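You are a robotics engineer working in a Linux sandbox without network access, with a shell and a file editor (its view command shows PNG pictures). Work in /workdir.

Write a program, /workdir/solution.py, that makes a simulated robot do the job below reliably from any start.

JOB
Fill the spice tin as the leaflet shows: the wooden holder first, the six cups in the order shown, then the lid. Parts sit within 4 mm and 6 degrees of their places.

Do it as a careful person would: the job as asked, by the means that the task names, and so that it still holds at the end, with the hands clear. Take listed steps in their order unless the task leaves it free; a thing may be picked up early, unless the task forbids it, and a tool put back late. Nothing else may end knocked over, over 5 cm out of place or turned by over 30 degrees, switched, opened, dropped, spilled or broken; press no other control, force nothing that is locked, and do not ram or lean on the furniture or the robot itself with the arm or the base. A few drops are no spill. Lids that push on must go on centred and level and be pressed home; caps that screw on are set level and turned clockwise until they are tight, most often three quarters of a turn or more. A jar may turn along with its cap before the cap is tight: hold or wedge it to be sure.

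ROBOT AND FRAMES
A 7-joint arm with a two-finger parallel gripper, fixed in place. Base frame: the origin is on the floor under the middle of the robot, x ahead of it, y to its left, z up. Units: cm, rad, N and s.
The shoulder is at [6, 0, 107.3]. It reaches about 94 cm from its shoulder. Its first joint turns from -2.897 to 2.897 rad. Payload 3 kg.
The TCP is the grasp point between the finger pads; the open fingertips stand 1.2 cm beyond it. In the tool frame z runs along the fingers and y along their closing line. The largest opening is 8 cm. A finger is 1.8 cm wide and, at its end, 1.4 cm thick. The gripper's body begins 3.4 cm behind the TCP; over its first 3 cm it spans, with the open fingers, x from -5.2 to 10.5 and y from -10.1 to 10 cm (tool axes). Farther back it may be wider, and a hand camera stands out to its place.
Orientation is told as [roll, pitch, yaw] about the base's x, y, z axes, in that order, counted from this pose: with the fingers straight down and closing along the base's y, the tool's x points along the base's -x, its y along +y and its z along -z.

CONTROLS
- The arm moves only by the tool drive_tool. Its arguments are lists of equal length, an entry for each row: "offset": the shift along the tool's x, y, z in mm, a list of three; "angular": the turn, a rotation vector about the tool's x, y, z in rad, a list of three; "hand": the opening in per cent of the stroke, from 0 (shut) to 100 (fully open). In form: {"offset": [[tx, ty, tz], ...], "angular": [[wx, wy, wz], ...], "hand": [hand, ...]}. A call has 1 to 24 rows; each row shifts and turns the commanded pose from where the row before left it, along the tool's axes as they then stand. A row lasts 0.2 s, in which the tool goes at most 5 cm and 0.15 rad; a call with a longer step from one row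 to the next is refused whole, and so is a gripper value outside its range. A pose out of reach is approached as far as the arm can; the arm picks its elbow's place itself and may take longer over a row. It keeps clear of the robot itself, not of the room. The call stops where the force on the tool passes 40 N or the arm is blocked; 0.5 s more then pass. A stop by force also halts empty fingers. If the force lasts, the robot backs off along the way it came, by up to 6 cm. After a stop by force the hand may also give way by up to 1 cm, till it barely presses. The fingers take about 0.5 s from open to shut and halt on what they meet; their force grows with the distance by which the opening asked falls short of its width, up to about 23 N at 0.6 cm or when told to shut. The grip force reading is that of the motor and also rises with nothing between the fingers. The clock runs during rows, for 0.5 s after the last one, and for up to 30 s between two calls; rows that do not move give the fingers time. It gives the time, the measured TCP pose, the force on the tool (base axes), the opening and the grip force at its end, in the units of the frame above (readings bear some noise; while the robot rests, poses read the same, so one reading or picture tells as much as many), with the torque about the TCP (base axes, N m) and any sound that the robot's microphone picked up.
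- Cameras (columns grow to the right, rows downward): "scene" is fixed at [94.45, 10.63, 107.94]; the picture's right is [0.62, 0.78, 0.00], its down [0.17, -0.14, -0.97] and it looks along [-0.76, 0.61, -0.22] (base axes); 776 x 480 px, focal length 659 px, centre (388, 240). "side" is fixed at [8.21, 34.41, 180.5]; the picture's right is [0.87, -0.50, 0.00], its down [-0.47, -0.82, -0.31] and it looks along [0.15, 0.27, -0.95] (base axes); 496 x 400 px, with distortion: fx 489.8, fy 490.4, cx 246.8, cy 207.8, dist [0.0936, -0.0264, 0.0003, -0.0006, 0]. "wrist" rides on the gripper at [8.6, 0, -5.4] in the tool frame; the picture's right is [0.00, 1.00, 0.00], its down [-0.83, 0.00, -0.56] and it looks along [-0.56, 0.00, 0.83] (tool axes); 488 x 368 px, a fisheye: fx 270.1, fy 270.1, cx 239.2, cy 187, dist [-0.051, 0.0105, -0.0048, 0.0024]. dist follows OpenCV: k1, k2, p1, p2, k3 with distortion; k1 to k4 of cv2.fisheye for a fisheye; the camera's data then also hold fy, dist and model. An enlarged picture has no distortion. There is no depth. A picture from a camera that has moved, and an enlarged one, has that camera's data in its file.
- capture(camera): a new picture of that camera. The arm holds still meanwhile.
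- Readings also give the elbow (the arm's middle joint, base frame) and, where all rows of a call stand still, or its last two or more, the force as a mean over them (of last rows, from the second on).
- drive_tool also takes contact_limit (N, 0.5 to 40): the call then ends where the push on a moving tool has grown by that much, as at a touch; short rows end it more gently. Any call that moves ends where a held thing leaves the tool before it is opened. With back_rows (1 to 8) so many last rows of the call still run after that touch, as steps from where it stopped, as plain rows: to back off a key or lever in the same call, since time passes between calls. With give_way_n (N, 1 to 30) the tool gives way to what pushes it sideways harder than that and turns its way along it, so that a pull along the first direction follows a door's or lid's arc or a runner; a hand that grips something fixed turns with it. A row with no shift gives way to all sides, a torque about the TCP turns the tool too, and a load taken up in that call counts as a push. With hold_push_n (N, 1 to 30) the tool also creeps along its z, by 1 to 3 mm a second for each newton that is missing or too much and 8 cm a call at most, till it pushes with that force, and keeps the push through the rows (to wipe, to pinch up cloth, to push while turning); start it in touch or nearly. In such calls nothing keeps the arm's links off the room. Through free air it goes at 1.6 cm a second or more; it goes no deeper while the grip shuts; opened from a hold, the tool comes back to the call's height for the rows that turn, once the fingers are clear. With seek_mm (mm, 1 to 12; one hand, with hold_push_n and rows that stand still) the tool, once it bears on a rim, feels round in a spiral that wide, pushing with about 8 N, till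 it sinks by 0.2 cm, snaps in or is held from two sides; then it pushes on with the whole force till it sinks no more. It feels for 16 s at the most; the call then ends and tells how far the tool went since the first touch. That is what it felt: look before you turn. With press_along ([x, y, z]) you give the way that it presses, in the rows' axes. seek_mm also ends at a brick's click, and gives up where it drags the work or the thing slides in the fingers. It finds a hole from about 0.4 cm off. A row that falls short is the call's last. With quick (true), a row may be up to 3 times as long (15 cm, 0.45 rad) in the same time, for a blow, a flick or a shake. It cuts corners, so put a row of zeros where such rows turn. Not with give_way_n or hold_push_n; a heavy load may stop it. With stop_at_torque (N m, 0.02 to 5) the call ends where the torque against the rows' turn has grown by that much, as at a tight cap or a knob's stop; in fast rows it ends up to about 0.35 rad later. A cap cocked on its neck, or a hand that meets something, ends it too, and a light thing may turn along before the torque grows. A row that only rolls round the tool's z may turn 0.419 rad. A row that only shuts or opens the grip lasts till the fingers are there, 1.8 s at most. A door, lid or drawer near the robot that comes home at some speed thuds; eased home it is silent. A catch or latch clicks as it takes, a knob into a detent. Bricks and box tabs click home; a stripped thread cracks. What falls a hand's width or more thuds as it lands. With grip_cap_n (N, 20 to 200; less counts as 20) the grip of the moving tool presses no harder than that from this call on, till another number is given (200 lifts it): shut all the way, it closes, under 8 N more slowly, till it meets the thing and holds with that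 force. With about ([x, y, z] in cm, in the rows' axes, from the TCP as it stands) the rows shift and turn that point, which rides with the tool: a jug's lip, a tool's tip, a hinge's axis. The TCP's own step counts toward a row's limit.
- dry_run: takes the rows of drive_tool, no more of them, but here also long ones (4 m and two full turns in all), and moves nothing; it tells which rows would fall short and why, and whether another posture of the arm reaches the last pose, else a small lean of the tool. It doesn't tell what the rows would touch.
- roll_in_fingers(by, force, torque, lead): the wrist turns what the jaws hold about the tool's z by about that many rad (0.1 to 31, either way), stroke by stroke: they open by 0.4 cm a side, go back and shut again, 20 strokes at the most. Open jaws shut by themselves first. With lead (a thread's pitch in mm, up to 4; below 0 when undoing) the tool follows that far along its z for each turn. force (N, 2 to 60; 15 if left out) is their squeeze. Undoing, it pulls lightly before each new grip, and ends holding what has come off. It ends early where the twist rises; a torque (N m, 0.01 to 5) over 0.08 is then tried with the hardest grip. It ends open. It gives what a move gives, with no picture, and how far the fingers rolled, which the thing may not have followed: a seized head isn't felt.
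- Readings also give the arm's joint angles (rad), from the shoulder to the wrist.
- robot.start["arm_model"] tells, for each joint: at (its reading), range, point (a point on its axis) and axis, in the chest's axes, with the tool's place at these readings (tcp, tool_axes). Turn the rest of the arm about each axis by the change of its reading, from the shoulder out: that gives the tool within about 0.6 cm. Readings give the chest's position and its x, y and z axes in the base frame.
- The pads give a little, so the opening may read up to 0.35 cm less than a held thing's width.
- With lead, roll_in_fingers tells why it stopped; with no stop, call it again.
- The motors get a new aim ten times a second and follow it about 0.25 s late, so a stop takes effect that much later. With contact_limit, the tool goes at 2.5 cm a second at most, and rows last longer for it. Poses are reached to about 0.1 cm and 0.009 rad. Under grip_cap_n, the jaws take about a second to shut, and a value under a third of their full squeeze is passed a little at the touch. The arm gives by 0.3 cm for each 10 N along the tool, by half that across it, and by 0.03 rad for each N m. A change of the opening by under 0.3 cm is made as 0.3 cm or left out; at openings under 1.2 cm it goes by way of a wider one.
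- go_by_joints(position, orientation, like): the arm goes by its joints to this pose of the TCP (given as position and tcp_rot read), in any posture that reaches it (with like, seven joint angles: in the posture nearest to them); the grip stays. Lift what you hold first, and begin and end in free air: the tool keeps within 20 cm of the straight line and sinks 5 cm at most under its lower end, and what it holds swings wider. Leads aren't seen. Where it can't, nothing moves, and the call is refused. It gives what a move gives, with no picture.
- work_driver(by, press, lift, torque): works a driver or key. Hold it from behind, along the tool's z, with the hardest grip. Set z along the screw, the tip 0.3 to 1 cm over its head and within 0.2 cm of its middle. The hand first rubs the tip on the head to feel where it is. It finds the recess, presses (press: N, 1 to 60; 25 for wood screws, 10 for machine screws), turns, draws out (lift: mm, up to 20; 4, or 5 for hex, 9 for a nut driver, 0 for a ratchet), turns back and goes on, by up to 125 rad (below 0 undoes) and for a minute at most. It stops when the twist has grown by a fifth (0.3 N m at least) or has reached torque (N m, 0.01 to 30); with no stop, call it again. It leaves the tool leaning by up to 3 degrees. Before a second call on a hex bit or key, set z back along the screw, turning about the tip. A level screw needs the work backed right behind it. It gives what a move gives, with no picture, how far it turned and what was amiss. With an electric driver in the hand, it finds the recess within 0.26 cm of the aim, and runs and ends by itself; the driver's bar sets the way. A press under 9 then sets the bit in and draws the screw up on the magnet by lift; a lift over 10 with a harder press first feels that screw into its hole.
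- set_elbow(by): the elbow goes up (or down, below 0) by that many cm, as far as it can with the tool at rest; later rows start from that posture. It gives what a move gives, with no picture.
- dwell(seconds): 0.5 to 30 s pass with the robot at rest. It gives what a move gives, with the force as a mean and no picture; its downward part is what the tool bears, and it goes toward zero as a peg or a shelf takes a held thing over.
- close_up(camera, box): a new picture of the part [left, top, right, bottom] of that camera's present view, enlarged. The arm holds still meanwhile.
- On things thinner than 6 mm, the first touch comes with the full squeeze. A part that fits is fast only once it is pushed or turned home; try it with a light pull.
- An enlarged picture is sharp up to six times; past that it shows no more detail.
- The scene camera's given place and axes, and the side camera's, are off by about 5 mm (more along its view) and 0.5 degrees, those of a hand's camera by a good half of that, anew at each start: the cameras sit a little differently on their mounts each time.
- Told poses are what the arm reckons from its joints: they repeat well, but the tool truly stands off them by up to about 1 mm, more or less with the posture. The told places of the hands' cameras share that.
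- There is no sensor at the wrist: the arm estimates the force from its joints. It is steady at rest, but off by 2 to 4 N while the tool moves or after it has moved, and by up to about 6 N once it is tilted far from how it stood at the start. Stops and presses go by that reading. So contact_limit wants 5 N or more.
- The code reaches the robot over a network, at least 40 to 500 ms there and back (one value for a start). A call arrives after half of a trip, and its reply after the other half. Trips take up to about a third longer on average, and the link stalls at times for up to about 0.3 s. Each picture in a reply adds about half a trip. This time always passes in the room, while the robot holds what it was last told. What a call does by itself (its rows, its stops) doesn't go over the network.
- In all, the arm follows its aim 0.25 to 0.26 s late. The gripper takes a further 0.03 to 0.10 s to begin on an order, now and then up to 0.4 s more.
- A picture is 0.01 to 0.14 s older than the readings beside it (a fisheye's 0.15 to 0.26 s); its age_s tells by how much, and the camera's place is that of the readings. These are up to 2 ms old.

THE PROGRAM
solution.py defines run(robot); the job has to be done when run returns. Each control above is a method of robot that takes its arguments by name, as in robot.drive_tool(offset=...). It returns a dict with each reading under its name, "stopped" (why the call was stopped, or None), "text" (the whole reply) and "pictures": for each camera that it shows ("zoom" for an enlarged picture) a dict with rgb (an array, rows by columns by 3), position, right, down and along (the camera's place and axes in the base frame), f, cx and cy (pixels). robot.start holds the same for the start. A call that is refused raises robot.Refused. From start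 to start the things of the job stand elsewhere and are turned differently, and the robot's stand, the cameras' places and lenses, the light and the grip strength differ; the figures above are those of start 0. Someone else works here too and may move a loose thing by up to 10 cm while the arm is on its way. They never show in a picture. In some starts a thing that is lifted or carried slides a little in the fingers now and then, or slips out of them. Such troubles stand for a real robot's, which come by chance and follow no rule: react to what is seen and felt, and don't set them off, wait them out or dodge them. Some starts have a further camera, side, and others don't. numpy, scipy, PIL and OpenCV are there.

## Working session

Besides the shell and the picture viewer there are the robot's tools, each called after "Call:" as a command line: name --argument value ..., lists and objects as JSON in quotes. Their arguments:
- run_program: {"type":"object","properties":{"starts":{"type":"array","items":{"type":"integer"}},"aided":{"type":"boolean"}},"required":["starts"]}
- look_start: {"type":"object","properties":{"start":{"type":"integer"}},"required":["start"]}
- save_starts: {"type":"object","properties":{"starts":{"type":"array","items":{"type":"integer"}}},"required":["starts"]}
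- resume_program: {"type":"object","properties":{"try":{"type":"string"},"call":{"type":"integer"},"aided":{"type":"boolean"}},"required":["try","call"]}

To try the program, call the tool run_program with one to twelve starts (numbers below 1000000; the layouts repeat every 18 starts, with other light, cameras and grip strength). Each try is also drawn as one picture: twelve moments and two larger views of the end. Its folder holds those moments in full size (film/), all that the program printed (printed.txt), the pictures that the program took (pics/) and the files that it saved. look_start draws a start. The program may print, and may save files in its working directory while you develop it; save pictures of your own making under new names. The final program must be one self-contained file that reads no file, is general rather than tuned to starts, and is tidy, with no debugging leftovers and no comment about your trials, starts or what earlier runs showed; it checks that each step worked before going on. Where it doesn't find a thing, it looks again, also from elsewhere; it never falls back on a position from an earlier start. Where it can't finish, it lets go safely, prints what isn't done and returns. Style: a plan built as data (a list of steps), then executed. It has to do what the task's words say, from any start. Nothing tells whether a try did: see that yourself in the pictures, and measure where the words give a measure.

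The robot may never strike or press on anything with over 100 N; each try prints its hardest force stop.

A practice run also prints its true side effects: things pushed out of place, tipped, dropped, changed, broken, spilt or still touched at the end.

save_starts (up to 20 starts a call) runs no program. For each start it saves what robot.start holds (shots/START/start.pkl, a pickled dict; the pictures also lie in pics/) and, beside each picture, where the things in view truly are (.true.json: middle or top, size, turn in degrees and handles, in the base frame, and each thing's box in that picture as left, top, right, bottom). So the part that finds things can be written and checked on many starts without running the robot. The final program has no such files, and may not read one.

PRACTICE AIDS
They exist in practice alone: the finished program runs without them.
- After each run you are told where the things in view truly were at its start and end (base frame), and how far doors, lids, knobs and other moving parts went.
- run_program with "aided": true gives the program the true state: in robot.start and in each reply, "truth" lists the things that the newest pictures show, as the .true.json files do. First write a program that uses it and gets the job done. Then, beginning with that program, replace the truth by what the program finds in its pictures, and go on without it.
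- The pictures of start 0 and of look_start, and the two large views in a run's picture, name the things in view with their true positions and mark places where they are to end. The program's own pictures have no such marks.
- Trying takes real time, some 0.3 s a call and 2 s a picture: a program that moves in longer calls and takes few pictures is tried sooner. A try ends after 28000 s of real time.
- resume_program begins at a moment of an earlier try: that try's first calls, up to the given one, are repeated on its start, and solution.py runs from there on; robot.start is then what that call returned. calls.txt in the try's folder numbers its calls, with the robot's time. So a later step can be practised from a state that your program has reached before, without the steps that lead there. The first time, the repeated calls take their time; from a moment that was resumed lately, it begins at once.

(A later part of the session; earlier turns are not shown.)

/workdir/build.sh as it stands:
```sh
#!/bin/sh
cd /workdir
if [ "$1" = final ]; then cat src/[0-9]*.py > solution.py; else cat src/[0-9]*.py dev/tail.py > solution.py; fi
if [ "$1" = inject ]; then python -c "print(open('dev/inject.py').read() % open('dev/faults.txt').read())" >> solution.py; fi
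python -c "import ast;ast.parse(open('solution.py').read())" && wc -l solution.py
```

```bash
cd /workdir && cat src/25_fallen.py src/30_arm.py src/40_grip.py
```

```text
def unit(vectors):
    return vectors / (np.linalg.norm(vectors, axis=-1, keepdims=True) + 1e-12)


def silhouette_match(view, field, middles, axes):
    """How well cups with these middles and axes agree with a picture's edge field."""
    spokes, half = circle(np.zeros(3), 1.0, 14), CUP.foot / 2
    front = spokes[spokes[:, 0] > 0]
    walls = [(0, side * CUP.radius, height) for side in (-1, 1) for height in (-1.4, 0, 1.4)]
    points = np.vstack([CUP.radius * spokes + half * UP, CUP.radius * front - half * UP, walls])
    tangents = np.vstack([np.cross(UP, spokes), np.cross(UP, front), [UP] * len(walls)])
    sights = view.camera[:3, 3] - middles
    nearer = axes * np.sign((axes * sights).sum(-1, keepdims=True))
    sideways = unit(np.cross(nearer, sights))
    turns = np.stack([np.cross(sideways, nearer), sideways, nearer], 1)
    points = points @ turns + middles[:, None]
    return edge_match(field, view.project(points), image_normals(view, points, tangents @ turns)).mean(-1)


def spot_fallen(views, centre, span, bodies):
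    """The middle and axis of the cup, lying any way, that the pictures agree on best, and how well."""
    random = np.random.default_rng()
    low, high = np.r_[centre[:2] - span, TABLE_HEIGHT + 2], np.r_[centre[:2] + span, TABLE_HEIGHT + 7]
    middles, axes = random.uniform(low, high, (120000, 3)), unit(random.normal(size=(120000, 3)))
    steel = [(shape, pose) for shape, pose in bodies if shape is not HOLDER]
    for blur, kept in ((3.5, 1500), (2.8, 500), (2.2, 200), (1.7, 100), (1.3, 50), (1.0, 20), (0.8, 10), (0.6, 1)):
        free = (distance_to(steel, middles) > 1.8) & (middles[:, 2] > low[2] - 0.2)
        middles, axes = middles[free], axes[free]
        scores = sum(silhouette_match(view, cv2.GaussianBlur(view.field, (0, 0), blur), middles, axes)
                     for view in views) / len(views)
        best = np.argsort(-scores)[:kept]
        found = middles[best[0]], axes[best[0]], scores[best[0]]
        count = max(4000, 12 * kept)
        middles = np.resize(middles[best], (count, 3)) + random.normal(0, 0.1 * blur, (count, 3))
        axes = unit(np.resize(axes[best], (count, 3)) + random.normal(0, 0.04 * blur, (count, 3)))
    return found

# ---------------------------------------------------------------- arm

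SHOULDER = np.array([6.0, 0.0, 107.3])
FINGERS_DOWN = frame(turn=(0, np.pi, 0))
ARM_REACH = 71.2            # shoulder to wrist, just short of a stretched elbow
TWIST_RANGE = (-1.85, 3.45)  # the hand's heading against the arm's azimuth
STROKE = 8.0
# Elbow-up postures, fingers down: the TCP's radius and height, the shoulder's and elbow's angles.
SPREAD_OUT = (46.0, 107.3, -0.2, 2.3)
FOLDED_UP = (7.0, 154.0, -0.65, 1.15)
BEFORE_MAST, BEHIND_MAST = 2.0, 3.0     # azimuths either side of the mast on the robot's stand


class Trouble(Exception):
    """A step has not worked and may be tried again."""


def azimuth(position):
    return bearing(position - SHOULDER)


def tool_pose(position, heading, lean=0.0):
    """Fingers down, camera behind; leaning points the fingers towards the heading."""
    return frame(position, heading * UP) @ frame(turn=(0, -lean, 0)) @ FINGERS_DOWN


def heading_of(tool):
    return bearing(tool[:3, 1]) - np.pi / 2


def twist_of(tool):
    middle = np.mean(TWIST_RANGE)
    return middle + wrap(heading_of(tool) - azimuth(tool[:3, 3]) - middle)


def overreach(tool):
    """How far the wrist would lie beyond the arm's reach; below 0 where it is within."""
    flange = tool[:3, 3] - 20.7 * tool[:3, 2] - SHOULDER
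    along = flange @ tool[:3, 2]
    across = np.linalg.norm(flange - along * tool[:3, 2])
    return np.hypot(along, across - 8.8) - ARM_REACH


def reachable(tool):
    return overreach(tool) <= 0 and TWIST_RANGE[0] <= twist_of(tool) <= TWIST_RANGE[1]


def within_reach(tool):
    """The pose, drawn towards the robot as far as its reach demands."""
    while overreach(tool) > 0.3:
        tool = nudge(tool, -0.1 * direction(azimuth(tool[:3, 3])))
    return tool


def path_between(start, goal, step):
    """Poses on an arc about the shoulder, eased at both ends, turning the way the wrist allows."""
    upright = [nudge(pose, turn=-heading_of(pose) * UP)[:3, :3] for pose in (start, goal)]
    bend = Rotation.from_matrix(upright[1] @ upright[0].T).as_rotvec()
    first, last = (np.array([apart(pose, frame(SHOULDER)), pose[2, 3], azimuth(pose[:3, 3]), twist_of(pose)])
                   for pose in (start, goal))
    outward, upward, swing, twist = change = last - first
    length = np.linalg.norm([outward, upward, swing * max(first[0], last[0])])
    rows = max(length / step, np.hypot(abs(swing) + abs(twist), np.linalg.norm(bend)) / 0.115)
    speeds = np.ones(max(1, int(np.ceil(rows))))
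    if len(speeds) > 2:
        speeds = np.r_[1 / 3, 2 / 3, speeds[2:], 2 / 3, 1 / 3]
    poses = []
    for part in np.cumsum(speeds) / speeds.sum():
        radius, height, angle, twisted = first + part * change
        pose = frame((*(SHOULDER + radius * direction(angle))[:2], height), part * bend)
        pose[:3, :3] = pose[:3, :3] @ upright[0]
        poses.append(within_reach(nudge(pose, turn=(angle + twisted) * UP)))
    return poses


class Arm:
    """Moves the tool to absolute poses."""

    def __init__(self, robot):
        self.robot = robot
        self.reading = robot.start
        self.aim = self.pose
        self.gap = STROKE
        self.held = None

    @property
    def pose(self):
        turn = Rotation.from_euler("xyz", self.reading["tcp_rot"]).as_rotvec()
        return frame(self.reading["position"], turn) @ FINGERS_DOWN

    @property
    def opening(self):
        return self.reading["opening"]

    def drive(self, poses, **options):
        """Run through the poses. False if a touch or a limit has ended the move early."""
        for first in range(0, len(poses), 24):
            chunk = poses[first:first + 24]
            steps = [relative(a, b) for a, b in zip([self.aim] + chunk, chunk)]
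            self.reading = self.robot.drive_tool(
                offset=[(10 * step[:3, 3]).tolist() for step in steps],
                angular=[Rotation.from_matrix(step[:3, :3]).as_rotvec().tolist() for step in steps],
                hand=[100 * self.gap / STROKE] * len(steps), **options)
            arrived = self.follow(chunk[-1])
            if self.held and (self.opening < 1.0 or "left the tool" in (self.reading["stopped"] or "")):
                raise Trouble("it slipped out of the fingers")
            if not arrived:
                return False
        return True

    def follow(self, aim):
        """Keep track of the pose that the robot takes for the commanded one. True if it is the aim."""
        miss = relative(aim, self.pose)
        shift, turn = miss[:3, 3], Rotation.from_matrix(miss[:3, :3]).as_rotvec()
        error = np.linalg.norm(shift) + 10 * np.linalg.norm(turn)
        short = "out of reach" in self.reading["text"]
        ended = bool(self.reading["stopped"]) or error > (0.6 if short else 1.8)
        share = 1.0 if ended or short else 0.15
        self.aim = aim @ frame(share * shift, share * turn)
        return not ended

    def move(self, *goals, step=3.0, **options):
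        poses = [self.aim]
        for goal in goals:
            poses += path_between(poses[-1], goal, step)
        return self.drive(poses[1:] + [poses[-1]], **options)

    def take_posture(self, angle, posture):
        """Go by the joints to a posture at about this azimuth. False if there is no way."""
        radius, height, shoulder, elbow = posture
        for turn in (angle, angle + 0.04, angle - 0.04, angle - 0.08):
            first = min(turn, 2.7)      # near its limit, the first joint leaves the rest to the third
            with suppress(self.robot.Refused):
                self.reading = self.robot.go_by_joints(
                    position=[*(SHOULDER + radius * direction(turn))[:2].tolist(), height],
                    orientation=[0, 0, turn],
                    like=[first, shoulder, turn - first, elbow, 0, np.pi - shoulder - elbow, 0])
                self.aim = self.pose
                return True
        return False

    def face(self, angle):
        """Turn to this azimuth, elbow up. From behind the mast the way leads over the shoulder."""
        detour = ((BEHIND_MAST, SPREAD_OUT), (BEHIND_MAST, FOLDED_UP), (angle, FOLDED_UP), (angle, SPREAD_OUT))
        return self.take_posture(angle, SPREAD_OUT) or all(self.take_posture(*stop) for stop in detour)

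    def set_gap(self, gap):
        self.gap = float(np.clip(gap, 0, STROKE))
        self.drive([self.aim] * 2)



# ---------------------------------------------------------------- choosing a grip

HEADINGS = np.linspace(0, 2 * np.pi, 72, endpoint=False)
LEANS = np.arange(-0.8, 0.36, 0.05)     # beyond these the camera or the hand's body comes too low


def hand_points(gap):
    """Points on the fingers and on the underside of the hand and its camera, in the tool frame."""
    fingers = [(x, side * (gap / 2 + part * finger_thickness(depth)), depth)
               for depth in (1.2, 0.6, 0.0, -0.6, -1.3, -2.1) for x in (-0.9, 0, 0.9)
               for part in (0, 0.5, 1) for side in (-1, 1)]
    body = [(x, y, z) for x, z, half in ((-2.1, -3.3, 10), (2.1, -3.3, 10), (-5.2, -6, 5), (10, -5.4, 4))
            for y in np.arange(-half, half + 1)]
    return np.array(fingers + body)


def clearance(tools, gap, bodies):
    """How far the hand stays from the bodies and the table at each of the tool poses."""
    points = hand_points(gap) @ tools[:, :3, :3].transpose(0, 2, 1) + tools[:, None, :3, 3]
    near = [(shape, pose) for shape, pose in bodies if apart(pose, tools[0]) < shape.radius + 16]
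    return np.minimum(distance_to(near, points), points[..., 2] - TABLE_HEIGHT).min(1)


def widest_gap(tool, shape, bodies):
    """The opening round a part that leaves the fingers as much room outside as inside."""
    plays = np.arange(0.3, 1.3, 0.1)
    room = [min(play, clearance(tool[None], shape.width + 2 * play, bodies)[0] + 0.1) for play in plays]
    return shape.width + 2 * plays[np.argmax(room)]


def rate_tools(tools, gap, bodies, room):
    """What speaks against each tool pose: lack of reach, or less than the wanted room."""
    reach = np.array([(0 if reachable(tool) else 50) + 0.1 * max(0, overreach(tool) + 1.5)
                      + 0.5 * max(0, abs(twist_of(tool) - np.mean(TWIST_RANGE)) - 2.45) for tool in tools])
    return reach + 3 * np.maximum(0, room - clearance(tools, gap, bodies))


def tools_about(pose, grip, turns):
    """The tool poses that hold a part at this pose, for each of its turns about its axis."""
    return np.array([pose @ frame(turn=angle * UP) @ grip for angle in HEADINGS[::len(HEADINGS) // turns]])


def rate_placing(tools, shape, bodies, tin):
    """As rate_tools, and the camera should stand over the tin to see into it."""
    camera = tools[:, :2, 3] + 8.6 * tools[:, :2, 0]
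    return rate_tools(tools, shape.width + 0.5, bodies, 0.4) + 0.02 * np.linalg.norm(camera - tin[:2, 3], axis=1)


def choose_grip(shape, pose, goal, bodies, tin):
    """The tool's pose in a part's frame that suits both where the part is and where it goes."""
    best = (np.inf, None)
    for lean in sorted(LEANS, key=abs):
        for offset in (0.0, 0.5, -0.5) if shape is CUP else (0.0,):
            cost = abs(lean) + 0.3 * abs(offset)
            if cost >= best[0]:
                continue
            grip = tool_pose((offset, 0, shape.grip_z), 0.0, lean)
            picks, places = (tools_about(end, grip, len(HEADINGS)) for end in (pose, goal))
            picking = rate_tools(picks, shape.width + 1.4, bodies, 0.8)
            picking += [0.02 * abs(twist_of(tool)) for tool in picks]
            placing = rate_placing(places, shape, bodies, tin).reshape(shape.turns, -1).min(0)
            costs = cost + picking + np.tile(placing, shape.turns)
            if costs.min() < best[0]:
                best = costs.min(), relative(pose, picks[costs.argmin()])
    if best[0] >= 50:
        raise Trouble("it is out of reach")
    return best[1]
```

```bash
cd /workdir && cat src/50_eye.py src/60_job.py
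```

```text
# ---------------------------------------------------------------- knowing where the parts are

# How far a part may be from its expected pose: along x, y, z, then about them.
STANDING = (1.0, 1.0, 0.8, 0.0, 0.0, 0.15)
JUST_FOUND = (1.0, 1.0, 0.8, 0.0, 0.0, 0.53)
ASKEW = (1.5, 1.5, 2.0, 0.4, 0.4, 0.53)
LOOSE = (0.7, 0.7, 0.7, 0.15, 0.15, 0.15)
SETTLED = (0.3, 0.3, 0.15, 0.0, 0.0, 0.03)
# The share of its visible edges that a picture has to show of a known part, and of a new find.
KNOWN, NEW = 0.62, 0.7


class Eye:
    """Finds and measures the parts with the hand camera, and remembers their poses."""

    def __init__(self, robot, arm):
        self.robot, self.arm = robot, arm
        self.lens = robot.start["pictures"]["wrist"]
        self.mount = relative(arm.pose, told_pose(self.lens))
        self.table_colour = None
        self.poses = {}             # in the base frame, but the held part's in the tool frame
        self.packed = ["tin"]       # the tin and what moves with it

    @property
    def camera(self):
        return self.arm.pose @ self.mount

    def pose(self, name):
        return self.arm.pose @ self.poses[name] if name == self.arm.held else self.poses[name]

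    def keep(self, name, pose):
        self.poses[name] = relative(self.arm.pose, pose) if name == self.arm.held else pose

    def hold(self, name):
        """Note which part rides with the tool from now on, if any."""
        poses = {known: self.pose(known) for known in self.poses}
        self.arm.held = name
        for known, pose in poses.items():
            self.keep(known, pose)

    def bodies_but(self, *names):
        return [(SHAPES[name], self.pose(name)) for name in self.poses if name not in names]

    def view_of(self, reply, camera):
        return View(reply["pictures"][camera], self.camera, self.arm.pose, self.arm.opening)

    def wide(self):
        return self.view_of(self.robot.capture(camera="wrist"), "wrist")

    def zoom(self, pose, radius):
        """A picture, as large as can be, of the disc of this radius about the pose."""
        pixels = project(self.lens, self.camera, carry(pose, circle(np.zeros(3), radius, 36)))
        size = np.array(self.lens["rgb"].shape[1::-1])
        box = np.r_[np.clip(pixels.min(0), 0, size - 40), np.clip(pixels.max(0), 40, size)]
        if max(box[2:] - box[:2]) > 0.65 * size[0]:
            return self.wide()
        return self.view_of(self.robot.close_up(camera="wrist", box=box.astype(int).tolist()), "zoom")

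    def measure(self, names, spread, new_place=None):
        """Measure parts as one rigid group, near the first one's pose. False if they aren't there."""
        first, known = names[0], new_place is None
        guess = self.pose(first) if known else new_place
        group = [(SHAPES[first], guess)]
        group += [(SHAPES[name], guess @ relative(self.pose(first), self.pose(name))) for name in names[1:]]
        view = self.zoom(guess, SHAPES[first].radius + spread[0])
        spread = np.array(spread) * (1, 1, 1, 1, 1, "holder" in names)
        quality, motion = best_fit(view, group, spread, self.bodies_but(*names))
        if quality < (KNOWN if known else NEW) or not (known or self.plausible(first, motion @ guess, view)):
            return False
        for name, (_, pose) in zip(names, group):
            self.keep(name, motion @ pose)
        return True

    def plausible(self, name, pose, view):
        """Whether a find stands on the table or on another part, and a cup holds the right spice."""
        shape = SHAPES[name]
        underside = carry(pose, np.vstack([circle(-shape.foot * UP, share * shape.radius, 72)
                                           for share in (0.4, 0.7, 1.0)]))
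        stands = np.abs(underside[:, 2] - TABLE_HEIGHT).max() < 1.0
        leans = distance_to(self.bodies_but(*self.group(name)), underside).min() < 0.6
        return (stands or leans) and (shape is not CUP or spice_in(view, pose, self.table_colour) == name)

    def group(self, name):
        return self.packed if name == "tin" else [name]

    def locate(self, names, centre, span, fallen=False):
        """Search one wide picture for parts, and confirm each close up. Returns those not found."""
        view = self.wide()
        if view.table_colour() is not None:
            self.table_colour = view.table_colour()
        if self.table_colour is None:
            return names
        hiding = [(SHAPES[name], self.pose(name)) for name in [self.arm.held] if name]
        rests = ((0.0, JUST_FOUND), (0.0, ASKEW), (2.5, ASKEW), (5.0, ASKEW)) if fallen else ((0.0, JUST_FOUND),)

        def found(name):
            last = self.poses[name] if name == "tin" and name in self.poses else np.eye(4)
            for rise, spread in rests:
                level = np.r_[centre[:2], TABLE_HEIGHT + SHAPES[name].foot + rise]
                for place in spot(view, name, level, span, self.table_colour, hiding):
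                    if self.measure(self.group(name), spread, nudge(last, place - last[:3, 3])):
                        return True
            return False

        return [name for name in names if not found(name)]

    def track(self, name):
        """Measure a part anew where it was; if it is gone, search the picture round about."""
        spread = STANDING if tilt(self.pose(name)) < 0.02 else LOOSE
        if not self.measure(self.group(name), spread) and self.locate([name], self.pose(name)[:3, 3], 16):
            raise Trouble(f"the {name} is not where it was")

    def confirm(self, name):
        """See that a part has not moved, but keep its pose as it was measured from a better side."""
        poses = dict(self.poses)
        there = self.measure(self.group(name), SETTLED) and apart(poses[name], self.poses[name]) < 0.35
        self.poses = poses
        if not there:
            raise Trouble(f"the {name} is not where it was")

    def track_held(self):
        if not (self.measure([self.arm.held], LOOSE) or self.measure([self.arm.held], ASKEW)):
            raise Trouble("it cannot be made out in the fingers")

    def adjust_mount(self, sightings):
        """Correct the camera's mount so that sightings of one point agree. False if none does.

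        A sighting is the tool's pose, and the point as the camera measured it from there.
        """
        def misses(values):
            mount = self.mount @ frame(values[:3], values[3:])
            points = np.array([carry(tool @ mount, point) for tool, point in sightings])
            return (points - points.mean(0)).ravel()

        values = least_squares(lambda v: np.r_[misses(v) / 0.03, v[:3] / 0.3, v[3:] / 0.005], np.zeros(6)).x
        if np.abs(misses(values)).max() > 0.12:
            return False
        self.mount = self.mount @ frame(values[:3], values[3:])
        return True


# ---------------------------------------------------------------- the plan

@dataclass(frozen=True)
class Step:
    part: str
    base: str               # the part that takes it
    seat: tuple             # where its origin ends, in the frame of the base
    depth: float            # how far it sinks in before it is home
    slack: float            # how far short of home it may be let go
    press: float = 0.0      # the force that presses it home
    covers: tuple = ()      # earlier steps that have to hold still before this one hides them


def cup_step(spice, hour):
    """A cup goes into the hole at this hour of the leaflet's view from above."""
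    return Step(spice, "holder", (*HOLES[hour][:2], 2.6), depth=1.6, slack=1.3)


CUP_STEPS = (
    cup_step("chilli", 1),
    cup_step("turmeric", 3),
    cup_step("cumin", 9),
    cup_step("fennel", 11),
    cup_step("salt", 5),
    cup_step("mustard", 7),
)
PLAN = [
    Step("holder", "tin", (0, 0, -3.1), depth=4.8, slack=0.4),
    *CUP_STEPS,
    Step("lid", "tin", (0, 0, 0.3), depth=0.6, slack=0.3, press=20.0, covers=CUP_STEPS),
]
# Where to look from when searching: azimuth against the table's, and distance from the shoulder.
SURVEY = [(0.0, 46), (-0.55, 46), (0.55, 46), (0.4, 60), (0.0, 60), (-0.4, 60), (-1.0, 46), (1.0, 46)]
# How to look at one cup to learn the camera's mount: twist, lean, height over the cup.
CALIBRATION = [(0.0, 0.3, 9), (-1.5, -0.35, 8), (0.0, 0.0, 16), (1.5, -0.35, 8), (3.1, 0.0, 8)]
TWELVE_O_CLOCK = 0.17       # the far side of the tin, against the line from the shoulder
TRAVEL_HEIGHT = TABLE_HEIGHT + 11.5
SWING_HEIGHT = TABLE_HEIGHT + 22                # for moves by the joints, which stray more
CARRY_HEIGHT = TABLE_HEIGHT + TIN.foot + 1.8    # of a carried part's underside
ATTEMPTS = 6


# ---------------------------------------------------------------- doing it

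def table_azimuth(pictures):
    """The direction in which the first pictures show the table within the arm's reach."""
    points = np.vstack([circle(SHOULDER * (1, 1, 0) + TABLE_HEIGHT * UP, radius, 180) for radius in range(50, 90, 2)])
    on_table = np.zeros(len(points), bool)
    for view in map(View, pictures.values()):
        if view.table_colour() is not None:
            on_table |= view.sees(points) & (likeness(view.colour_at(points) - view.table_colour(), "table") > 0.8)
    if not on_table.any():
        raise Trouble("the table is not in sight")
    return azimuth(points[on_table].mean(0))


class Job:
    def __init__(self, robot):
        self.robot = robot
        self.arm = Arm(robot)
        self.eye = Eye(robot, self.arm)
        self.middle = azimuth(self.arm.pose[:3, 3])
        self.homes = {}     # where each part stood on the table

    def go(self, *goals, **options):
        if not self.arm.move(*goals, **options):
            raise Trouble(f"the arm was stopped ({self.arm.reading['stopped'] or 'out of reach'})")

    def rise_to(self, height):
        if self.arm.aim[2, 3] < height:
            self.arm.move(nudge(self.arm.aim, (height - self.arm.aim[2, 3]) * UP), step=1.5)

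    def travel(self, goal):
        """Rise clear of the parts, then go to a goal that is clear of them too."""
        self.go(nudge(self.arm.aim, max(0.0, TRAVEL_HEIGHT - self.arm.aim[2, 3]) * UP), goal)

    def survey_pose(self, turn, radius):
        angle = min(self.middle + turn, BEFORE_MAST)
        return tool_pose(SHOULDER + radius * direction(angle), angle, -0.12)

    def survey(self, names, fallen=False):
        """Look over the table until the parts are found. Returns those that are not."""
        self.rise_to(SWING_HEIGHT)
        self.arm.face(self.middle)
        for turn, radius in SURVEY:
            if names:
                self.arm.move(self.survey_pose(turn, radius))
                place = self.arm.pose[:3, 3]
                names = self.eye.locate(names, place + 14 * direction(azimuth(place)), 45, fallen)
        return names

    def find(self, name):
        """Look for a part from above its last place, from either side of that, then all over."""
        self.arm.set_gap(STROKE)
        if name in self.eye.poses:
            last = self.eye.pose(name)[:3, 3]
            for twist, lean in ((0.0, -0.1), (1.5, -0.3), (-1.5, -0.3)):
                self.rise_to(TRAVEL_HEIGHT)
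                self.arm.move(tool_pose((*last[:2], TABLE_HEIGHT + 20), azimuth(last) + twist, lean))
                if not self.eye.locate([name], last, 20, fallen=name != "tin"):
                    return
        if self.survey([name], fallen=name != "tin"):
            raise Trouble(f"the {name} cannot be found")

    def calibrate(self):
        """Learn how the camera sits on its mount, from one cup seen from several sides."""
        cups = [name for name in SPICES if name in self.eye.poses]
        for name in sorted(cups, key=lambda cup: abs(apart(self.eye.pose(cup), frame(SHOULDER)) - 52)):
            sightings = []
            for twist, lean, height in CALIBRATION:
                place = self.eye.pose(name)[:3, 3]
                self.travel(tool_pose(place + height * UP, azimuth(place) + twist, lean))
                if not self.eye.measure([name], STANDING):
                    self.find(name)
                    break
                sightings.append((self.arm.pose, relative(self.eye.camera, self.eye.pose(name))[:3, 3]))
            if len(sightings) == len(CALIBRATION) and self.eye.adjust_mount(sightings):
                return
        raise Trouble("the hand camera cannot be calibrated")

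    def prepare(self):
        self.middle = table_azimuth(self.robot.start["pictures"])
        self.survey(list(SHAPES))
        self.calibrate()

    def goal(self, step):
        """The part's final pose, by the latest measurement of the part that takes it."""
        base = self.eye.pose(step.base)
        twelve = azimuth(base[:3, 3]) + TWELVE_O_CLOCK
        return frame(carry(base, np.array(step.seat)), twelve * UP)

    def pick(self, step):
        """Take hold of the part, looking at it anew on the way and before the fingers shut."""
        name, shape, arm, eye = step.part, SHAPES[step.part], self.arm, self.eye
        for _ in range(4):
            expected = eye.pose(name)
            grip = choose_grip(shape, expected, self.goal(step), eye.bodies_but(name), eye.pose("tin"))
            arm.gap = STROKE
            self.travel(nudge(expected @ grip, 8 * UP))
            eye.track(name)
            if np.abs(relative(expected, eye.pose(name)) - np.eye(4))[:3].max(0) @ (10, 10, 10, 1) < 1.5:
                break
        else:
            raise Trouble("it does not stay in its place")
        grasp = eye.pose(name) @ grip
        arm.gap = widest_gap(grasp, shape, eye.bodies_but(name))
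        self.go(nudge(grasp, 4 * UP))
        self.go(grasp, step=0.3, contact_limit=7)
        if not eye.measure([name], SETTLED if tilt(eye.pose(name)) < 0.02 else LOOSE):
            raise Trouble("it is not between the fingers")
        self.go(eye.pose(name) @ grip)
        if eye.pose(name)[2, 3] < TABLE_HEIGHT + shape.foot + 0.5 and apart(eye.pose(name), eye.pose("tin")) > TIN.radius:
            self.homes[name] = eye.pose(name)
        for gap in (shape.width + 0.3, shape.width - 0.3, 0.0):
            arm.set_gap(gap)
        if abs(arm.opening - shape.width) > 0.5:
            raise Trouble("the fingers have not shut on it")
        eye.hold(name)

    def lift(self):
        name = self.arm.held
        self.go(nudge(self.arm.aim, (CARRY_HEIGHT + SHAPES[name].foot - self.eye.pose(name)[2, 3]) * UP))
        self.eye.track_held()

    def tool_for(self, name, goal):
        """The best tool pose that brings the held part, as it now sits in the fingers, to the goal."""
        shape, eye = SHAPES[name], self.eye
        tools = tools_about(goal, relative(eye.pose(name), self.arm.pose), shape.turns)
        costs = rate_placing(tools, shape, eye.bodies_but(name), eye.pose("tin"))
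        costs += [0.05 * abs(twist_of(tool) - twist_of(self.arm.aim)) for tool in tools]
        return tools[costs.argmin()]

    def bring(self, step):
        """Carry the part over its place, with a look at the tin from where the part doesn't hide it."""
        shape, goal = SHAPES[step.part], self.goal(step)
        rise = (CARRY_HEIGHT + shape.foot - goal[2, 3]) * UP
        tool = nudge(self.tool_for(step.part, goal), rise)
        if shape is not CUP:
            side = tool[:3, 1] * np.sign(tool[:3, 1] @ (self.arm.aim - tool)[:3, 3])
            tool = nudge(tool, 8 * side - 2 * direction(azimuth(goal[:3, 3])))
        self.go(tool)
        self.eye.track_held()
        if shape is CUP:
            self.eye.track("tin")
        else:
            self.eye.confirm("tin")
        self.go(nudge(self.tool_for(step.part, self.goal(step)), rise))

    def insert(self, step):
        """Line the part up just over its place and lower it until it bears. True if it is in."""
        name, arm, eye = step.part, self.arm, self.eye
        entry = (step.depth + 0.8) * UP
        if not arm.move(nudge(self.tool_for(name, self.goal(step)), entry), step=0.5, contact_limit=7):
            return False
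        eye.track_held()
        if step.base == "holder":
            eye.measure(eye.packed, SETTLED)
            eye.measure(eye.packed[1:], SETTLED)    # the holder has some play in the tin
        goal = self.goal(step)
        seat = self.tool_for(name, goal)
        self.go(nudge(seat, entry))
        for limit in (6, 8):
            arm.move(nudge(seat, -0.25 * UP), step=0.12, contact_limit=limit)
            eye.track_held()
            short, level = (eye.pose(name) - goal)[2, 3], tilt(eye.pose(name)) < 0.08
            if short < 0.15 or not level:
                break
        return level and short < step.slack

    def place(self, step):
        """Take the held part to its place and leave it there."""
        for _ in range(3):
            self.lift()
            self.bring(step)
            if self.insert(step):
                break
        else:
            raise Trouble("it does not go in")
        if step.press:
            self.press(step.press)
        self.let_go()

    def press(self, force):
        self.arm.move(nudge(self.arm.aim, -1.0 * UP), step=0.08, contact_limit=force)
        self.arm.move(self.arm.pose)

    def let_go(self):
        name, arm = self.arm.held, self.arm
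        self.eye.hold(None)
        arm.set_gap(widest_gap(arm.pose, SHAPES[name], self.eye.bodies_but(name)))
        self.go(nudge(arm.aim, 2 * UP), step=0.5)
        self.go(nudge(arm.aim, 8 * UP))
        arm.set_gap(STROKE)

    def seated(self, step):
        """Whether the part, as last measured, sits level in its place."""
        pose = self.eye.pose(step.part)
        miss = (pose - self.goal(step))[:3, 3]
        return np.hypot(*miss[:2]) < 0.38 and abs(miss[2]) < 0.3 and tilt(pose) * SHAPES[step.part].radius < 0.25

    def check(self, step):
        """See that the part sits in its place, and count it as packed."""
        name, eye = step.part, self.eye
        eye.keep(name, nudge(eye.pose(name), (self.goal(step) - eye.pose(name))[2, 3] * UP))
        if not eye.measure([name], LOOSE):
            raise Trouble("it is not seen in its place")
        if name != "lid":
            eye.track("tin")
        if not self.seated(step):
            raise Trouble("it does not sit in its place")
        pose, yaw = eye.pose(name), bearing(self.goal(step)[:3, 0])
        yaw += wrap(bearing(pose[:3, 0]) - yaw, 2 * np.pi / SHAPES[name].turns)
        eye.keep(name, frame(pose[:3, 3], yaw * UP))
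        eye.packed.append(name)

    def put_back(self):
        """Stand the held part where it was taken from."""
        name = self.arm.held
        rise = (CARRY_HEIGHT - TABLE_HEIGHT) * UP
        tool = self.tool_for(name, self.homes.get(name, self.eye.pose(name)))
        self.arm.move(nudge(self.arm.aim, (tool[2, 3] - self.arm.aim[2, 3]) * UP + rise), nudge(tool, rise))
        self.arm.move(nudge(tool, -1.0 * UP), step=0.2, contact_limit=7)
        self.let_go()

    def free_hand(self):
        """Whatever has happened, end with the hand empty, open and over the parts."""
        try:
            if self.arm.held and self.arm.opening > 1.0:
                self.put_back()
        except Trouble:
            pass
        self.eye.hold(None)
        if self.arm.gap == 0.0 and self.arm.opening > 1.0:
            self.arm.set_gap(self.arm.opening + 0.6)
        self.rise_to(TRAVEL_HEIGHT + 3)
        self.arm.set_gap(STROKE)

    def carry_out(self, step):
        """Do a step; after trouble, find the parts anew and try again."""
        for attempt in range(ATTEMPTS):
            try:
                if attempt == ATTEMPTS // 2:
                    self.survey([name for name in SHAPES if name not in self.eye.packed])
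                if attempt or step.base == "tin":
                    self.find("tin")
                    self.eye.measure(["tin"], SETTLED)
                if attempt or step.part not in self.eye.poses:
                    self.find(step.part)
                if step.press or not self.seated(step):
                    self.pick(step)
                    self.place(step)
                self.check(step)
                return
            except (Trouble, self.robot.Refused) as trouble:
                print(f"{step.part}: {trouble}")
                self.free_hand()
        raise Trouble(f"the {step.part} is not in its place after {ATTEMPTS} attempts")

    def review(self, steps):
        """Look at packed parts again from above, and mend any step that no longer holds."""
        self.find("tin")
        for step in [s for s in steps if not (self.eye.measure([s.part], SETTLED) and self.seated(s))]:
            self.eye.packed.remove(step.part)
            self.carry_out(step)

    def withdraw(self):
        self.free_hand()
        self.arm.move(self.survey_pose(0.0, 46))


def run(robot):
    job = Job(robot)
    try:
        job.prepare()
        for step in PLAN:
            if step.covers:
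                job.review(step.covers)
            job.carry_out(step)
        print("The tin is filled and its lid is on.")
    except (Trouble, robot.Refused) as trouble:
        print(f"Stopped: {trouble}. Not done:", ", ".join(s.part for s in PLAN if s.part not in job.eye.packed))
    job.withdraw()
```

```bash
cd /workdir && ./build.sh && cat dev/tail.py && cat dev/inject.py && cat dev/faults.txt && cat dev/drop.py && cat dev/k2.py && cat dev/lib.py
```

```text
1182 solution.py


# ======== development logging
import pickle, time, traceback, inspect
np.set_printoptions(precision=2, suppress=True, linewidth=220)
_log = []; _txt = open('dev.txt', 'w'); _S = {'truth': {}}
def _rv(p): return Rotation.from_matrix(p[:3, :3]).as_rotvec()
def _say(*a): print(*a, file=_txt, flush=True)
def _where(): return '/'.join([f.function for f in inspect.stack(0)[2:] if f.function in vars(Job) and f.function not in ('go', 'travel', 'carry_out', 'prepare', 'place')][::-1])
def _short(n): return {'spice tin': 'tin', 'wooden cup holder': 'holder', 'spice tin lid': 'lid'}.get(n, n.replace(' cup', ''))
_fit = fit
def fit(view, group, spread, others=()):
    t = time.process_time(); q, m = _fit(view, group, spread, others)
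    g0 = _S['fits'][0]['group'] if _S['fits'] else group
    _S['fits'].append(dict(q=q, m=m @ group[0][1] @ np.linalg.inv(g0[0][1]), group=g0, spread=spread, others=others, t=time.process_time() - t)); _S['view'] = view
    return q, m
_measure = Eye.measure
def _m(self, names, spread, guess=None):
    _S['fits'] = []; ok = _measure(self, names, spread, guess); v = _S['view']; b = max(_S['fits'], key=lambda f: f['q'])
    g = b['group'][0][1]; p = b['m'] @ g; tr = _S['truth'].get(names[0]); extra = ''
    if tr: extra = ' TRUE err %s tilt %s' % (p[:3, 3] - [*tr['centre'][:2], tr['foot_top_z'][0] + SHAPES[names[0]].foot], tr['tilt'])
    if names[0] == self.arm.held or 'pick' in _where(): extra += ' inhand %s' % relative(self.arm.pose, p)[:3, 3]
    _say('#%d' % len(_log), _where(), '+'.join(n[:4] for n in names), 'OK' if ok else 'FAIL', 'q', [round(f['q'], 2) for f in _S['fits']], 'at', p[:3, 3], 'd', (p - g)[:3, 3], 'tilt', np.degrees(p[:2, 2]).round(1), 'yaw %.1f' % np.degrees(_rv(b['m'])[2]), 'f%d' % v.picture['f'] + extra)
    _log.append(dict(tag=_where(), names=list(names), ok=ok, new=guess is not None, pic=v.picture, camera=v.camera, tool=v.tool, opening=v.opening, green=self.table_colour, spread=spread, q=b['q'], m=b['m'],
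                     group=[(n, x[1]) for n, x in zip(names, b['group'])], others=[(n, self.pose(n)) for n in self.poses if n not in names]))
    return ok
Eye.measure = _m
_view_of = Eye.view_of
def _v(self, reply, camera):
    _S['truth'] = {_short(t['name']): t for t in reply.get('truth') or []}
    v = _view_of(self, reply, camera)
    if inspect.stack(0)[2].function == 'locate':
        _say('#%d' % len(_log), _where(), 'WIDE')
        _log.append(dict(tag=_where() + ' wide', names=[], pic=v.picture, camera=v.camera, tool=v.tool, opening=v.opening, group=[], others=[], m=np.eye(4), q=0))
    return v
Eye.view_of = _v
_drive = Arm.drive
def _d(self, poses, **o):
    try: return _drive(self, poses, **o)
    finally:
        r = self.reading; e = relative(poses[-1], self.pose)
        _say('     mv', _where(), 't%.0f' % r['clock'], 'n%d' % len(poses), o or '', 'to', self.pose[:3, 3], 'tw %.2f' % twist_of(self.pose), 'lean %.2f' % np.arcsin(self.pose[2, 0] * -1), 'err', (self.pose - poses[-1])[:3, 3], '%.3f' % np.linalg.norm(_rv(e)), 'F', np.array(r['wrist_force']), 'op', r['opening'], 'j3 %.2f j7 %.2f' % (r['joint angles'][2], r['joint angles'][6]) if 'joint angles' in r else '', 'SHORT' * ('out of reach' in r['text']), (r['stopped'] or '')[:60], [l for l in r['text'].splitlines() if 'sound' in l.lower() or 'heard' in l.lower()] or '')
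Arm.drive = _d
_adjust = Eye.adjust_mount
def _a(self, s):
    m = self.mount; ok = _adjust(self, s); m = relative(m, self.mount); P = np.array([carry(t @ self.mount, p) for t, p in s]); _say('MOUNT', ok, m[:3, 3], _rv(m) * 1000, 'res %.3f' % np.abs(P - P.mean(0)).max()); return ok
Eye.adjust_mount = _a
_free = Job.free_hand
def _f(self):
    import sys
    if sys.exc_info()[1]: _say('TROUBLE', sys.exc_info()[1])
    _free(self)
Job.free_hand = _f
_run = run
def run(robot):
    _say(list(robot.start.keys()))
    try: _run(robot)
    finally: pickle.dump(_log, open('log.pkl', 'wb'))

# ======== fault injection (development only)
import os, re
_START = int((re.findall(r'start(\d+)', os.getcwd()) or [-1])[-1]); _say('cwd', os.getcwd())
_FAULTS = %s
_todo = list(_FAULTS[_START %% len(_FAULTS)]) if _START >= 0 else [f for g in _FAULTS[:1] for f in g]
_drive2 = Arm.drive; _JOB = []
_init = Job.__init__
def _i(self, robot): _init(self, robot); _JOB.append(self)
Job.__init__ = _i
def _d2(self, poses, **o):
    w = _where()
    for f in list(_todo):
        kind, part, tag, arg = f
        if self.held == part and w == tag and len(poses) > 2:
            _todo.remove(f); _say('INJECT', f); print('INJECT', f)
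            if kind == 'slip':
                poses = poses[:max(2, int(len(poses) * arg))]
                if len(poses) > 22: _drive2(self, poses[:-22], **o); poses = poses[-22:]
                steps = [relative(a, b) for a, b in zip([self.aim] + poses, poses)]
                hand = [0.0] * (len(steps) - 2) + [100 * min(8, SHAPES[part].width + 1.5) / 8] * 2
                self.reading = self.robot.drive_tool(offset=[(10 * s[:3, 3]).tolist() for s in steps], angular=[_rv(s).tolist() for s in steps], hand=hand)
                self.aim = self.pose
                raise Trouble('injected slip')
            if kind == 'tin':
                e = _JOB[0].eye
                for n in e.packed: e.poses[n] = nudge(e.poses[n], arg)
    return _drive2(self, poses, **o)
Arm.drive = _d2
[[('slip','holder','bring',0.6),('slip','turmeric','bring',0.4),('tin','cumin','bring',(6,-4,0)),('slip','salt','insert',0.1),('slip','lid','bring',0.6)],
 [('tin','holder','bring',(3,2,0)),('slip','chilli','bring',0.9),('slip','fennel','bring',0.6),('tin','salt','insert',(1.5,1,0)),('slip','lid','insert',0.1)],
 [('slip','holder','insert',0.1),('slip','cumin','bring',0.75),('tin','mustard','bring',(-7,6,0)),('tin','lid','insert',(1,0.5,0))],
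 [('slip','holder','bring',1.0),('slip','mustard','bring',0.85),('slip','lid','bring',1.0)]]

# ======== data collection on dropped cups (development only)
import os, re
_START = int((re.findall(r'start(\d+)', os.getcwd()) or [0])[-1])
_rng = np.random.default_rng(_START)
_radii = dict(zip(_rng.permutation(SPICES), [12.0, 11.0, 10.0, 8.5]))
_drive2 = Arm.drive; _JOB = []; _scenes = []
_init = Job.__init__
def _i(self, robot): _init(self, robot); _JOB.append(self)
Job.__init__ = _i
class _Dropped(Exception): pass
def _d2(self, poses, **o):
    if self.held in _radii and _where() == 'bring' and len(poses) > 2:
        r = _radii.pop(self.held); tin = _JOB[0].eye.pose('tin')
        k = next((i for i, p in enumerate(poses) if apart(p, tin) < r), len(poses) - 1)
        k = min(k, len(poses) - 1); a, b = (apart(p, tin) for p in ([self.aim] + poses)[k:k + 2])
        poses = poses[:k + 2]
        steps = [relative(a, b) for a, b in zip([self.aim] + poses, poses)]
        hand = [0.0] * (len(steps) - 2) + [100 * 6.6 / 8] * 2
        self.reading = self.robot.drive_tool(offset=[(10 * s[:3, 3]).tolist() for s in steps], angular=[_rv(s).tolist() for s in steps], hand=hand)
        self.aim = self.pose; _say('DROP', self.held, r, a, b)
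        raise _Dropped()
    return _drive2(self, poses, **o)
Arm.drive = _d2
def run(robot):
    job = Job(robot); eye = job.eye
    try:
        job.prepare()
        for step in PLAN[:-1]:
            try: job.carry_out(step)
            except _Dropped:
                eye.hold(None); job.free_hand(); last = eye.pose(step.part)[:3, 3]; views = []; truth = {}
                job.find('tin')
                for twist, lean in ((0.0, -0.1), (1.5, -0.3), (-1.5, -0.3), (3.1, -0.3)):
                    job.travel(tool_pose((*last[:2], TABLE_HEIGHT + 20), azimuth(last) + twist, lean))
                    v = eye.wide(); truth.update(_S['truth'])
                    views.append(dict(pic=v.picture, camera=v.camera, tool=v.tool, opening=v.opening))
                t = truth.get(step.part); tin = eye.pose('tin')
                if t: print(step.part, 'r at stop %.1f' % apart(frame(last), tin), 'lands r %.1f' % apart(frame(t['centre']), tin), 'moved %.1f' % apart(frame(last), frame(t['centre'])), 'z', t['centre'][2], 'tilt', t['tilt'])
                else: print(step.part, 'not seen')
                del eye.poses[step.part]
                _scenes.append(dict(name=step.part, last=last, views=views, truth=truth, poses=dict(eye.poses), packed=list(eye.packed), green=eye.table_colour))
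    except Trouble as t: print('stopped', t)
    finally: pickle.dump(_scenes, open('scenes.pkl', 'wb'))
    job.withdraw()
import sys; sys.argv=sys.argv[:1]+['x']+sys.argv[1:]
exec(open('/workdir/dev/k1.py').read())
def draw(v,m,a):
    im=v.picture['rgb'].copy(); im=cv2.resize(im,None,fx=2,fy=2); x=unit(np.cross(a,[.3,.5,.8])); R=np.array([x,np.cross(a,x),a])
    for h in (-2.1,2.1):
        for u in v.project(circle(h*UP,2.6,20)@R+m): cv2.circle(im,tuple((2*u+.5).round().astype(int).tolist()),1,(255,0,255),-1)
    u=np.clip((2*v.project(m)).round().astype(int),0,[975,735])+100; return np.pad(im,((100,100),(100,100),(0,0)))[u[1]-90:u[1]+90,u[0]-90:u[0]+90].copy()
ims=[]
for i,s in enumerate(SC):
    t=s['truth'].get(s['name']); B=[(SHAPES[n],p) for n,p in s['poses'].items()]
    # earlier dropped cups count as known
    for o in SC[:i]:
        if o['run']==s['run'] and 'found' in o: B.append((Shape((),((0,2.3,-2.3,2.3),),0),frame(o['found'])))
    t0=time.time(); m,a,q=spot_fallen(s['V'][:3],s['last'],18,B); s['found']=m
    print(i,s['name'],'q %.2f'%q,m.round(1),'tilt %.0f'%np.degrees(np.arccos(abs(a[2]))),t and ((m-t['centre']).round(2),t['tilt']),'%.0fs'%(time.time()-t0),flush=True)
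    for v in s['V'][:2]: im=draw(v,m,a); cv2.putText(im,'%d %.2f'%(i,q),(3,12),0,.4,(255,255,0),1); ims.append(im)
mont(ims,'/tmp/a.png',8,1)
import sys,pickle,glob,json,time
sys.path.insert(0,'/workdir/dev'); from mont import mont
for f in sorted(glob.glob('/workdir/src/[0-9]*.py')): exec(compile(open(f).read(),f,'exec'))
np.set_printoptions(precision=3,suppress=True,linewidth=200)
def short(n): return {'spice tin':'tin','wooden cup holder':'holder','spice tin lid':'lid'}.get(n,n.replace(' cup',''))
def true_poses(truth):
    return {short(t['name']):frame([*t['centre'][:2],t['foot_top_z'][0]+SHAPES[short(t['name'])].foot],np.radians(t['yaw'])*UP) for t in truth or [] if short(t['name']) in SHAPES}
def overlay(view,items,scale=2,bodies=()):
    im=cv2.resize(view.picture['rgb'],None,fx=scale,fy=scale,interpolation=cv2.INTER_CUBIC)
    if len(items):
        P=outline(items)[0][::2]; s=view.sees(P,[*items,*bodies])
        for u,k in zip(np.clip((view.project(P)+.5)*scale-.5,-9999,9999),s): cv2.circle(im,(int(round(u[0])),int(round(u[1]))),1,(255,0,255) if k else (0,160,255),-1)
    return im
def rv(p): return Rotation.from_matrix(p[:3,:3]).as_rotvec()
```

Call:
run_program --starts '[57,214]' --aided true

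```text
start 57: the program ran to its end; ended at 406 s after 279 calls; force stops 0; side effects: none; picture: runs/027_start57/film.png
truly, at the start (base frame, cm): spice tin middle [11.3, 74.0, 76.6], turned 165.0 degrees; wooden cup holder middle [-14.8, 73.1, 76.1], turned 94.0 degrees; turmeric cup middle [43.9, 56.9, 76.1], turned 35.0 degrees; chilli cup middle [-18.2, 56.2, 76.1], turned -28.0 degrees; fennel cup middle [25.5, 55.3, 76.1], turned -108.0 degrees; cumin cup middle [34.2, 51.3, 76.1], turned 161.0 degrees; mustard cup middle [17.1, 54.8, 76.1], turned 1.0 degrees; salt cup middle [-5.5, 56.1, 76.1], turned 89.0 degrees; spice tin lid middle [38.5, 74.9, 75.6], turned -176.0 degrees
truly, at the end (base frame, cm): spice tin middle [11.3, 74.0, 76.6], turned 165.0 degrees; wooden cup holder middle [11.3, 74.1, 76.5], turned 66.0 degrees; turmeric cup middle [17.5, 74.8, 76.5], turned -24.0 degrees; chilli cup middle [13.8, 79.9, 76.5], turned -67.0 degrees; fennel cup middle [7.6, 79.3, 76.5], turned -52.0 degrees; cumin cup middle [5.0, 73.5, 76.5], turned -79.0 degrees; mustard cup middle [8.7, 68.4, 76.5], turned 167.0 degrees; salt cup middle [14.9, 69.1, 76.5], turned 105.0 degrees; spice tin lid middle [11.4, 74.1, 80.2], turned -150.0 degrees
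The tin is filled and its lid is on.

start 214: the program ran to its end; ended at 460 s after 278 calls; force stops 0; side effects: none; picture: runs/027_start214/film.png
truly, at the start (base frame, cm): spice tin middle [8.9, 73.3, 76.6], turned -179.0 degrees; wooden cup holder middle [-16.8, 73.6, 76.1], turned 138.0 degrees; turmeric cup middle [20.4, 55.7, 76.1], turned 50.0 degrees; chilli cup middle [-14.1, 53.3, 76.1], turned 59.0 degrees; fennel cup middle [30.0, 52.0, 76.1], turned -132.0 degrees; cumin cup middle [-5.7, 53.3, 76.1], turned 76.0 degrees; mustard cup middle [2.6, 55.1, 76.1], turned 161.0 degrees; salt cup middle [-23.9, 52.6, 76.1], turned -108.0 degrees; spice tin lid middle [33.4, 71.5, 75.6], turned -179.0 degrees
truly, at the end (base frame, cm): spice tin middle [8.9, 73.3, 76.6], turned -179.0 degrees; wooden cup holder middle [9.0, 73.4, 76.5], turned 128.0 degrees; turmeric cup middle [15.2, 74.2, 76.5], turned -28.0 degrees; chilli cup middle [11.3, 79.2, 76.5], turned 17.0 degrees; fennel cup middle [5.3, 78.3, 76.5], turned -70.0 degrees; cumin cup middle [2.7, 72.6, 76.5], turned 149.0 degrees; mustard cup middle [6.5, 67.7, 76.5], turned -47.0 degrees; salt cup middle [12.7, 68.5, 76.5], turned -110.0 degrees; spice tin lid middle [8.9, 73.4, 80.2], turned -156.0 degrees
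The tin is filled and its lid is on.
```

```bash
cd /workdir && cat dev/k1.py && python dev/k2.py
```

```text
exec(open('/workdir/dev/lib.py').read())
SC=[]
for f in sorted(glob.glob('/workdir/runs/*/scenes.pkl')):
    for s in pickle.load(open(f,'rb')):
        s['run']=f.split('/')[-2]; s['V']=[View(v['pic'],v['camera'],v['tool'],v['opening']) for v in s['views']]; SC.append(s)
if __name__=='__main__' and len(sys.argv)>1 and sys.argv[1]=='show':
  ims=[]
  for i,s in enumerate(SC):
    t=s['truth'].get(s['name']); print(i,s['run'],s['name'],t and (t['centre'],t['tilt'],t['yaw'],t['size']),s['last'].round(1))
    if t and t['tilt']>5:
        row=[]
        for v in s['V']:
            u=v.project(np.array(t['centre'],float)).round().astype(int)+60; im=np.pad(v.picture['rgb'],((60,60),(60,60),(0,0)))[max(0,u[1]-50):u[1]+50,max(0,u[0]-50):u[0]+50]
            im=cv2.resize(im,(190,190),interpolation=cv2.INTER_CUBIC) if im.size else np.zeros((190,190,3),np.uint8); cv2.putText(im,'%d %s %d'%(i,s['name'],t['tilt']),(3,12),0,.4,(255,255,0),1); ims.append(im)
  mont(ims,'/tmp/a.png',8,1)
0 chilli q 0.59 [12.1 64.7 75.8] tilt 16 (array([12.39, -4.18, -0.79]), 90) 3s
1 turmeric q 0.81 [26.8 60.1 76.1] tilt 5 (array([ 0.06, -0.07,  0.04]), 0) 2s
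2 salt q 0.71 [ 5.1 61.2 76.1] tilt 8 (array([-0.21, -0.1 ,  0.01]), 0) 2s
3 mustard q 0.71 [15.6 56.7 76.9] tilt 50 (array([ 0.1 , -0.05, -0.16]), 49) 2s
4 chilli q 0.62 [ 1.1 64.8 75.8] tilt 2 (array([-0.02,  0.1 , -0.29]), 180) 2s
5 cumin q 0.55 [17.3 67.5 75.8] tilt 17 None 2s
6 fennel q 0.63 [30.5 72.5 80.9] tilt 6 None 2s
7 salt q 0.72 [15.1 60.5 76.2] tilt 2 None 2s
8 chilli q 0.57 [11.7 64.6 75.8] tilt 16 (array([12.69, -5.07, -0.79]), 90) 2s
9 turmeric q 0.55 [18.2 65.  75.8] tilt 15 (array([-11.05,   1.69,  -0.79]), 90) 2s
10 fennel q 0.73 [ 8.8 58.5 75.8] tilt 8 (array([-0.4 , -0.18, -0.29]), 0) 2s
11 salt q 0.49 [21.2 71.2 75.8] tilt 57 (array([12.45, 13.01, -4.39]), 50) 2s
12 chilli q 0.77 [11.7 73.1 76.1] tilt 4 (array([-0.05, -0.08, -0.04]), 0) 2s
13 turmeric q 0.69 [31.1 74.4 77.3] tilt 34 (array([-0.  ,  0.1 , -0.21]), 37) 2s
14 salt q 0.57 [17.6 55.9 75.8] tilt 11 (array([-0.21,  0.43, -0.29]), 180) 2s
15 mustard q 0.69 [25.5 54.2 75.8] tilt 12 (array([-0.35,  0.37, -0.29]), 180) 2s
```

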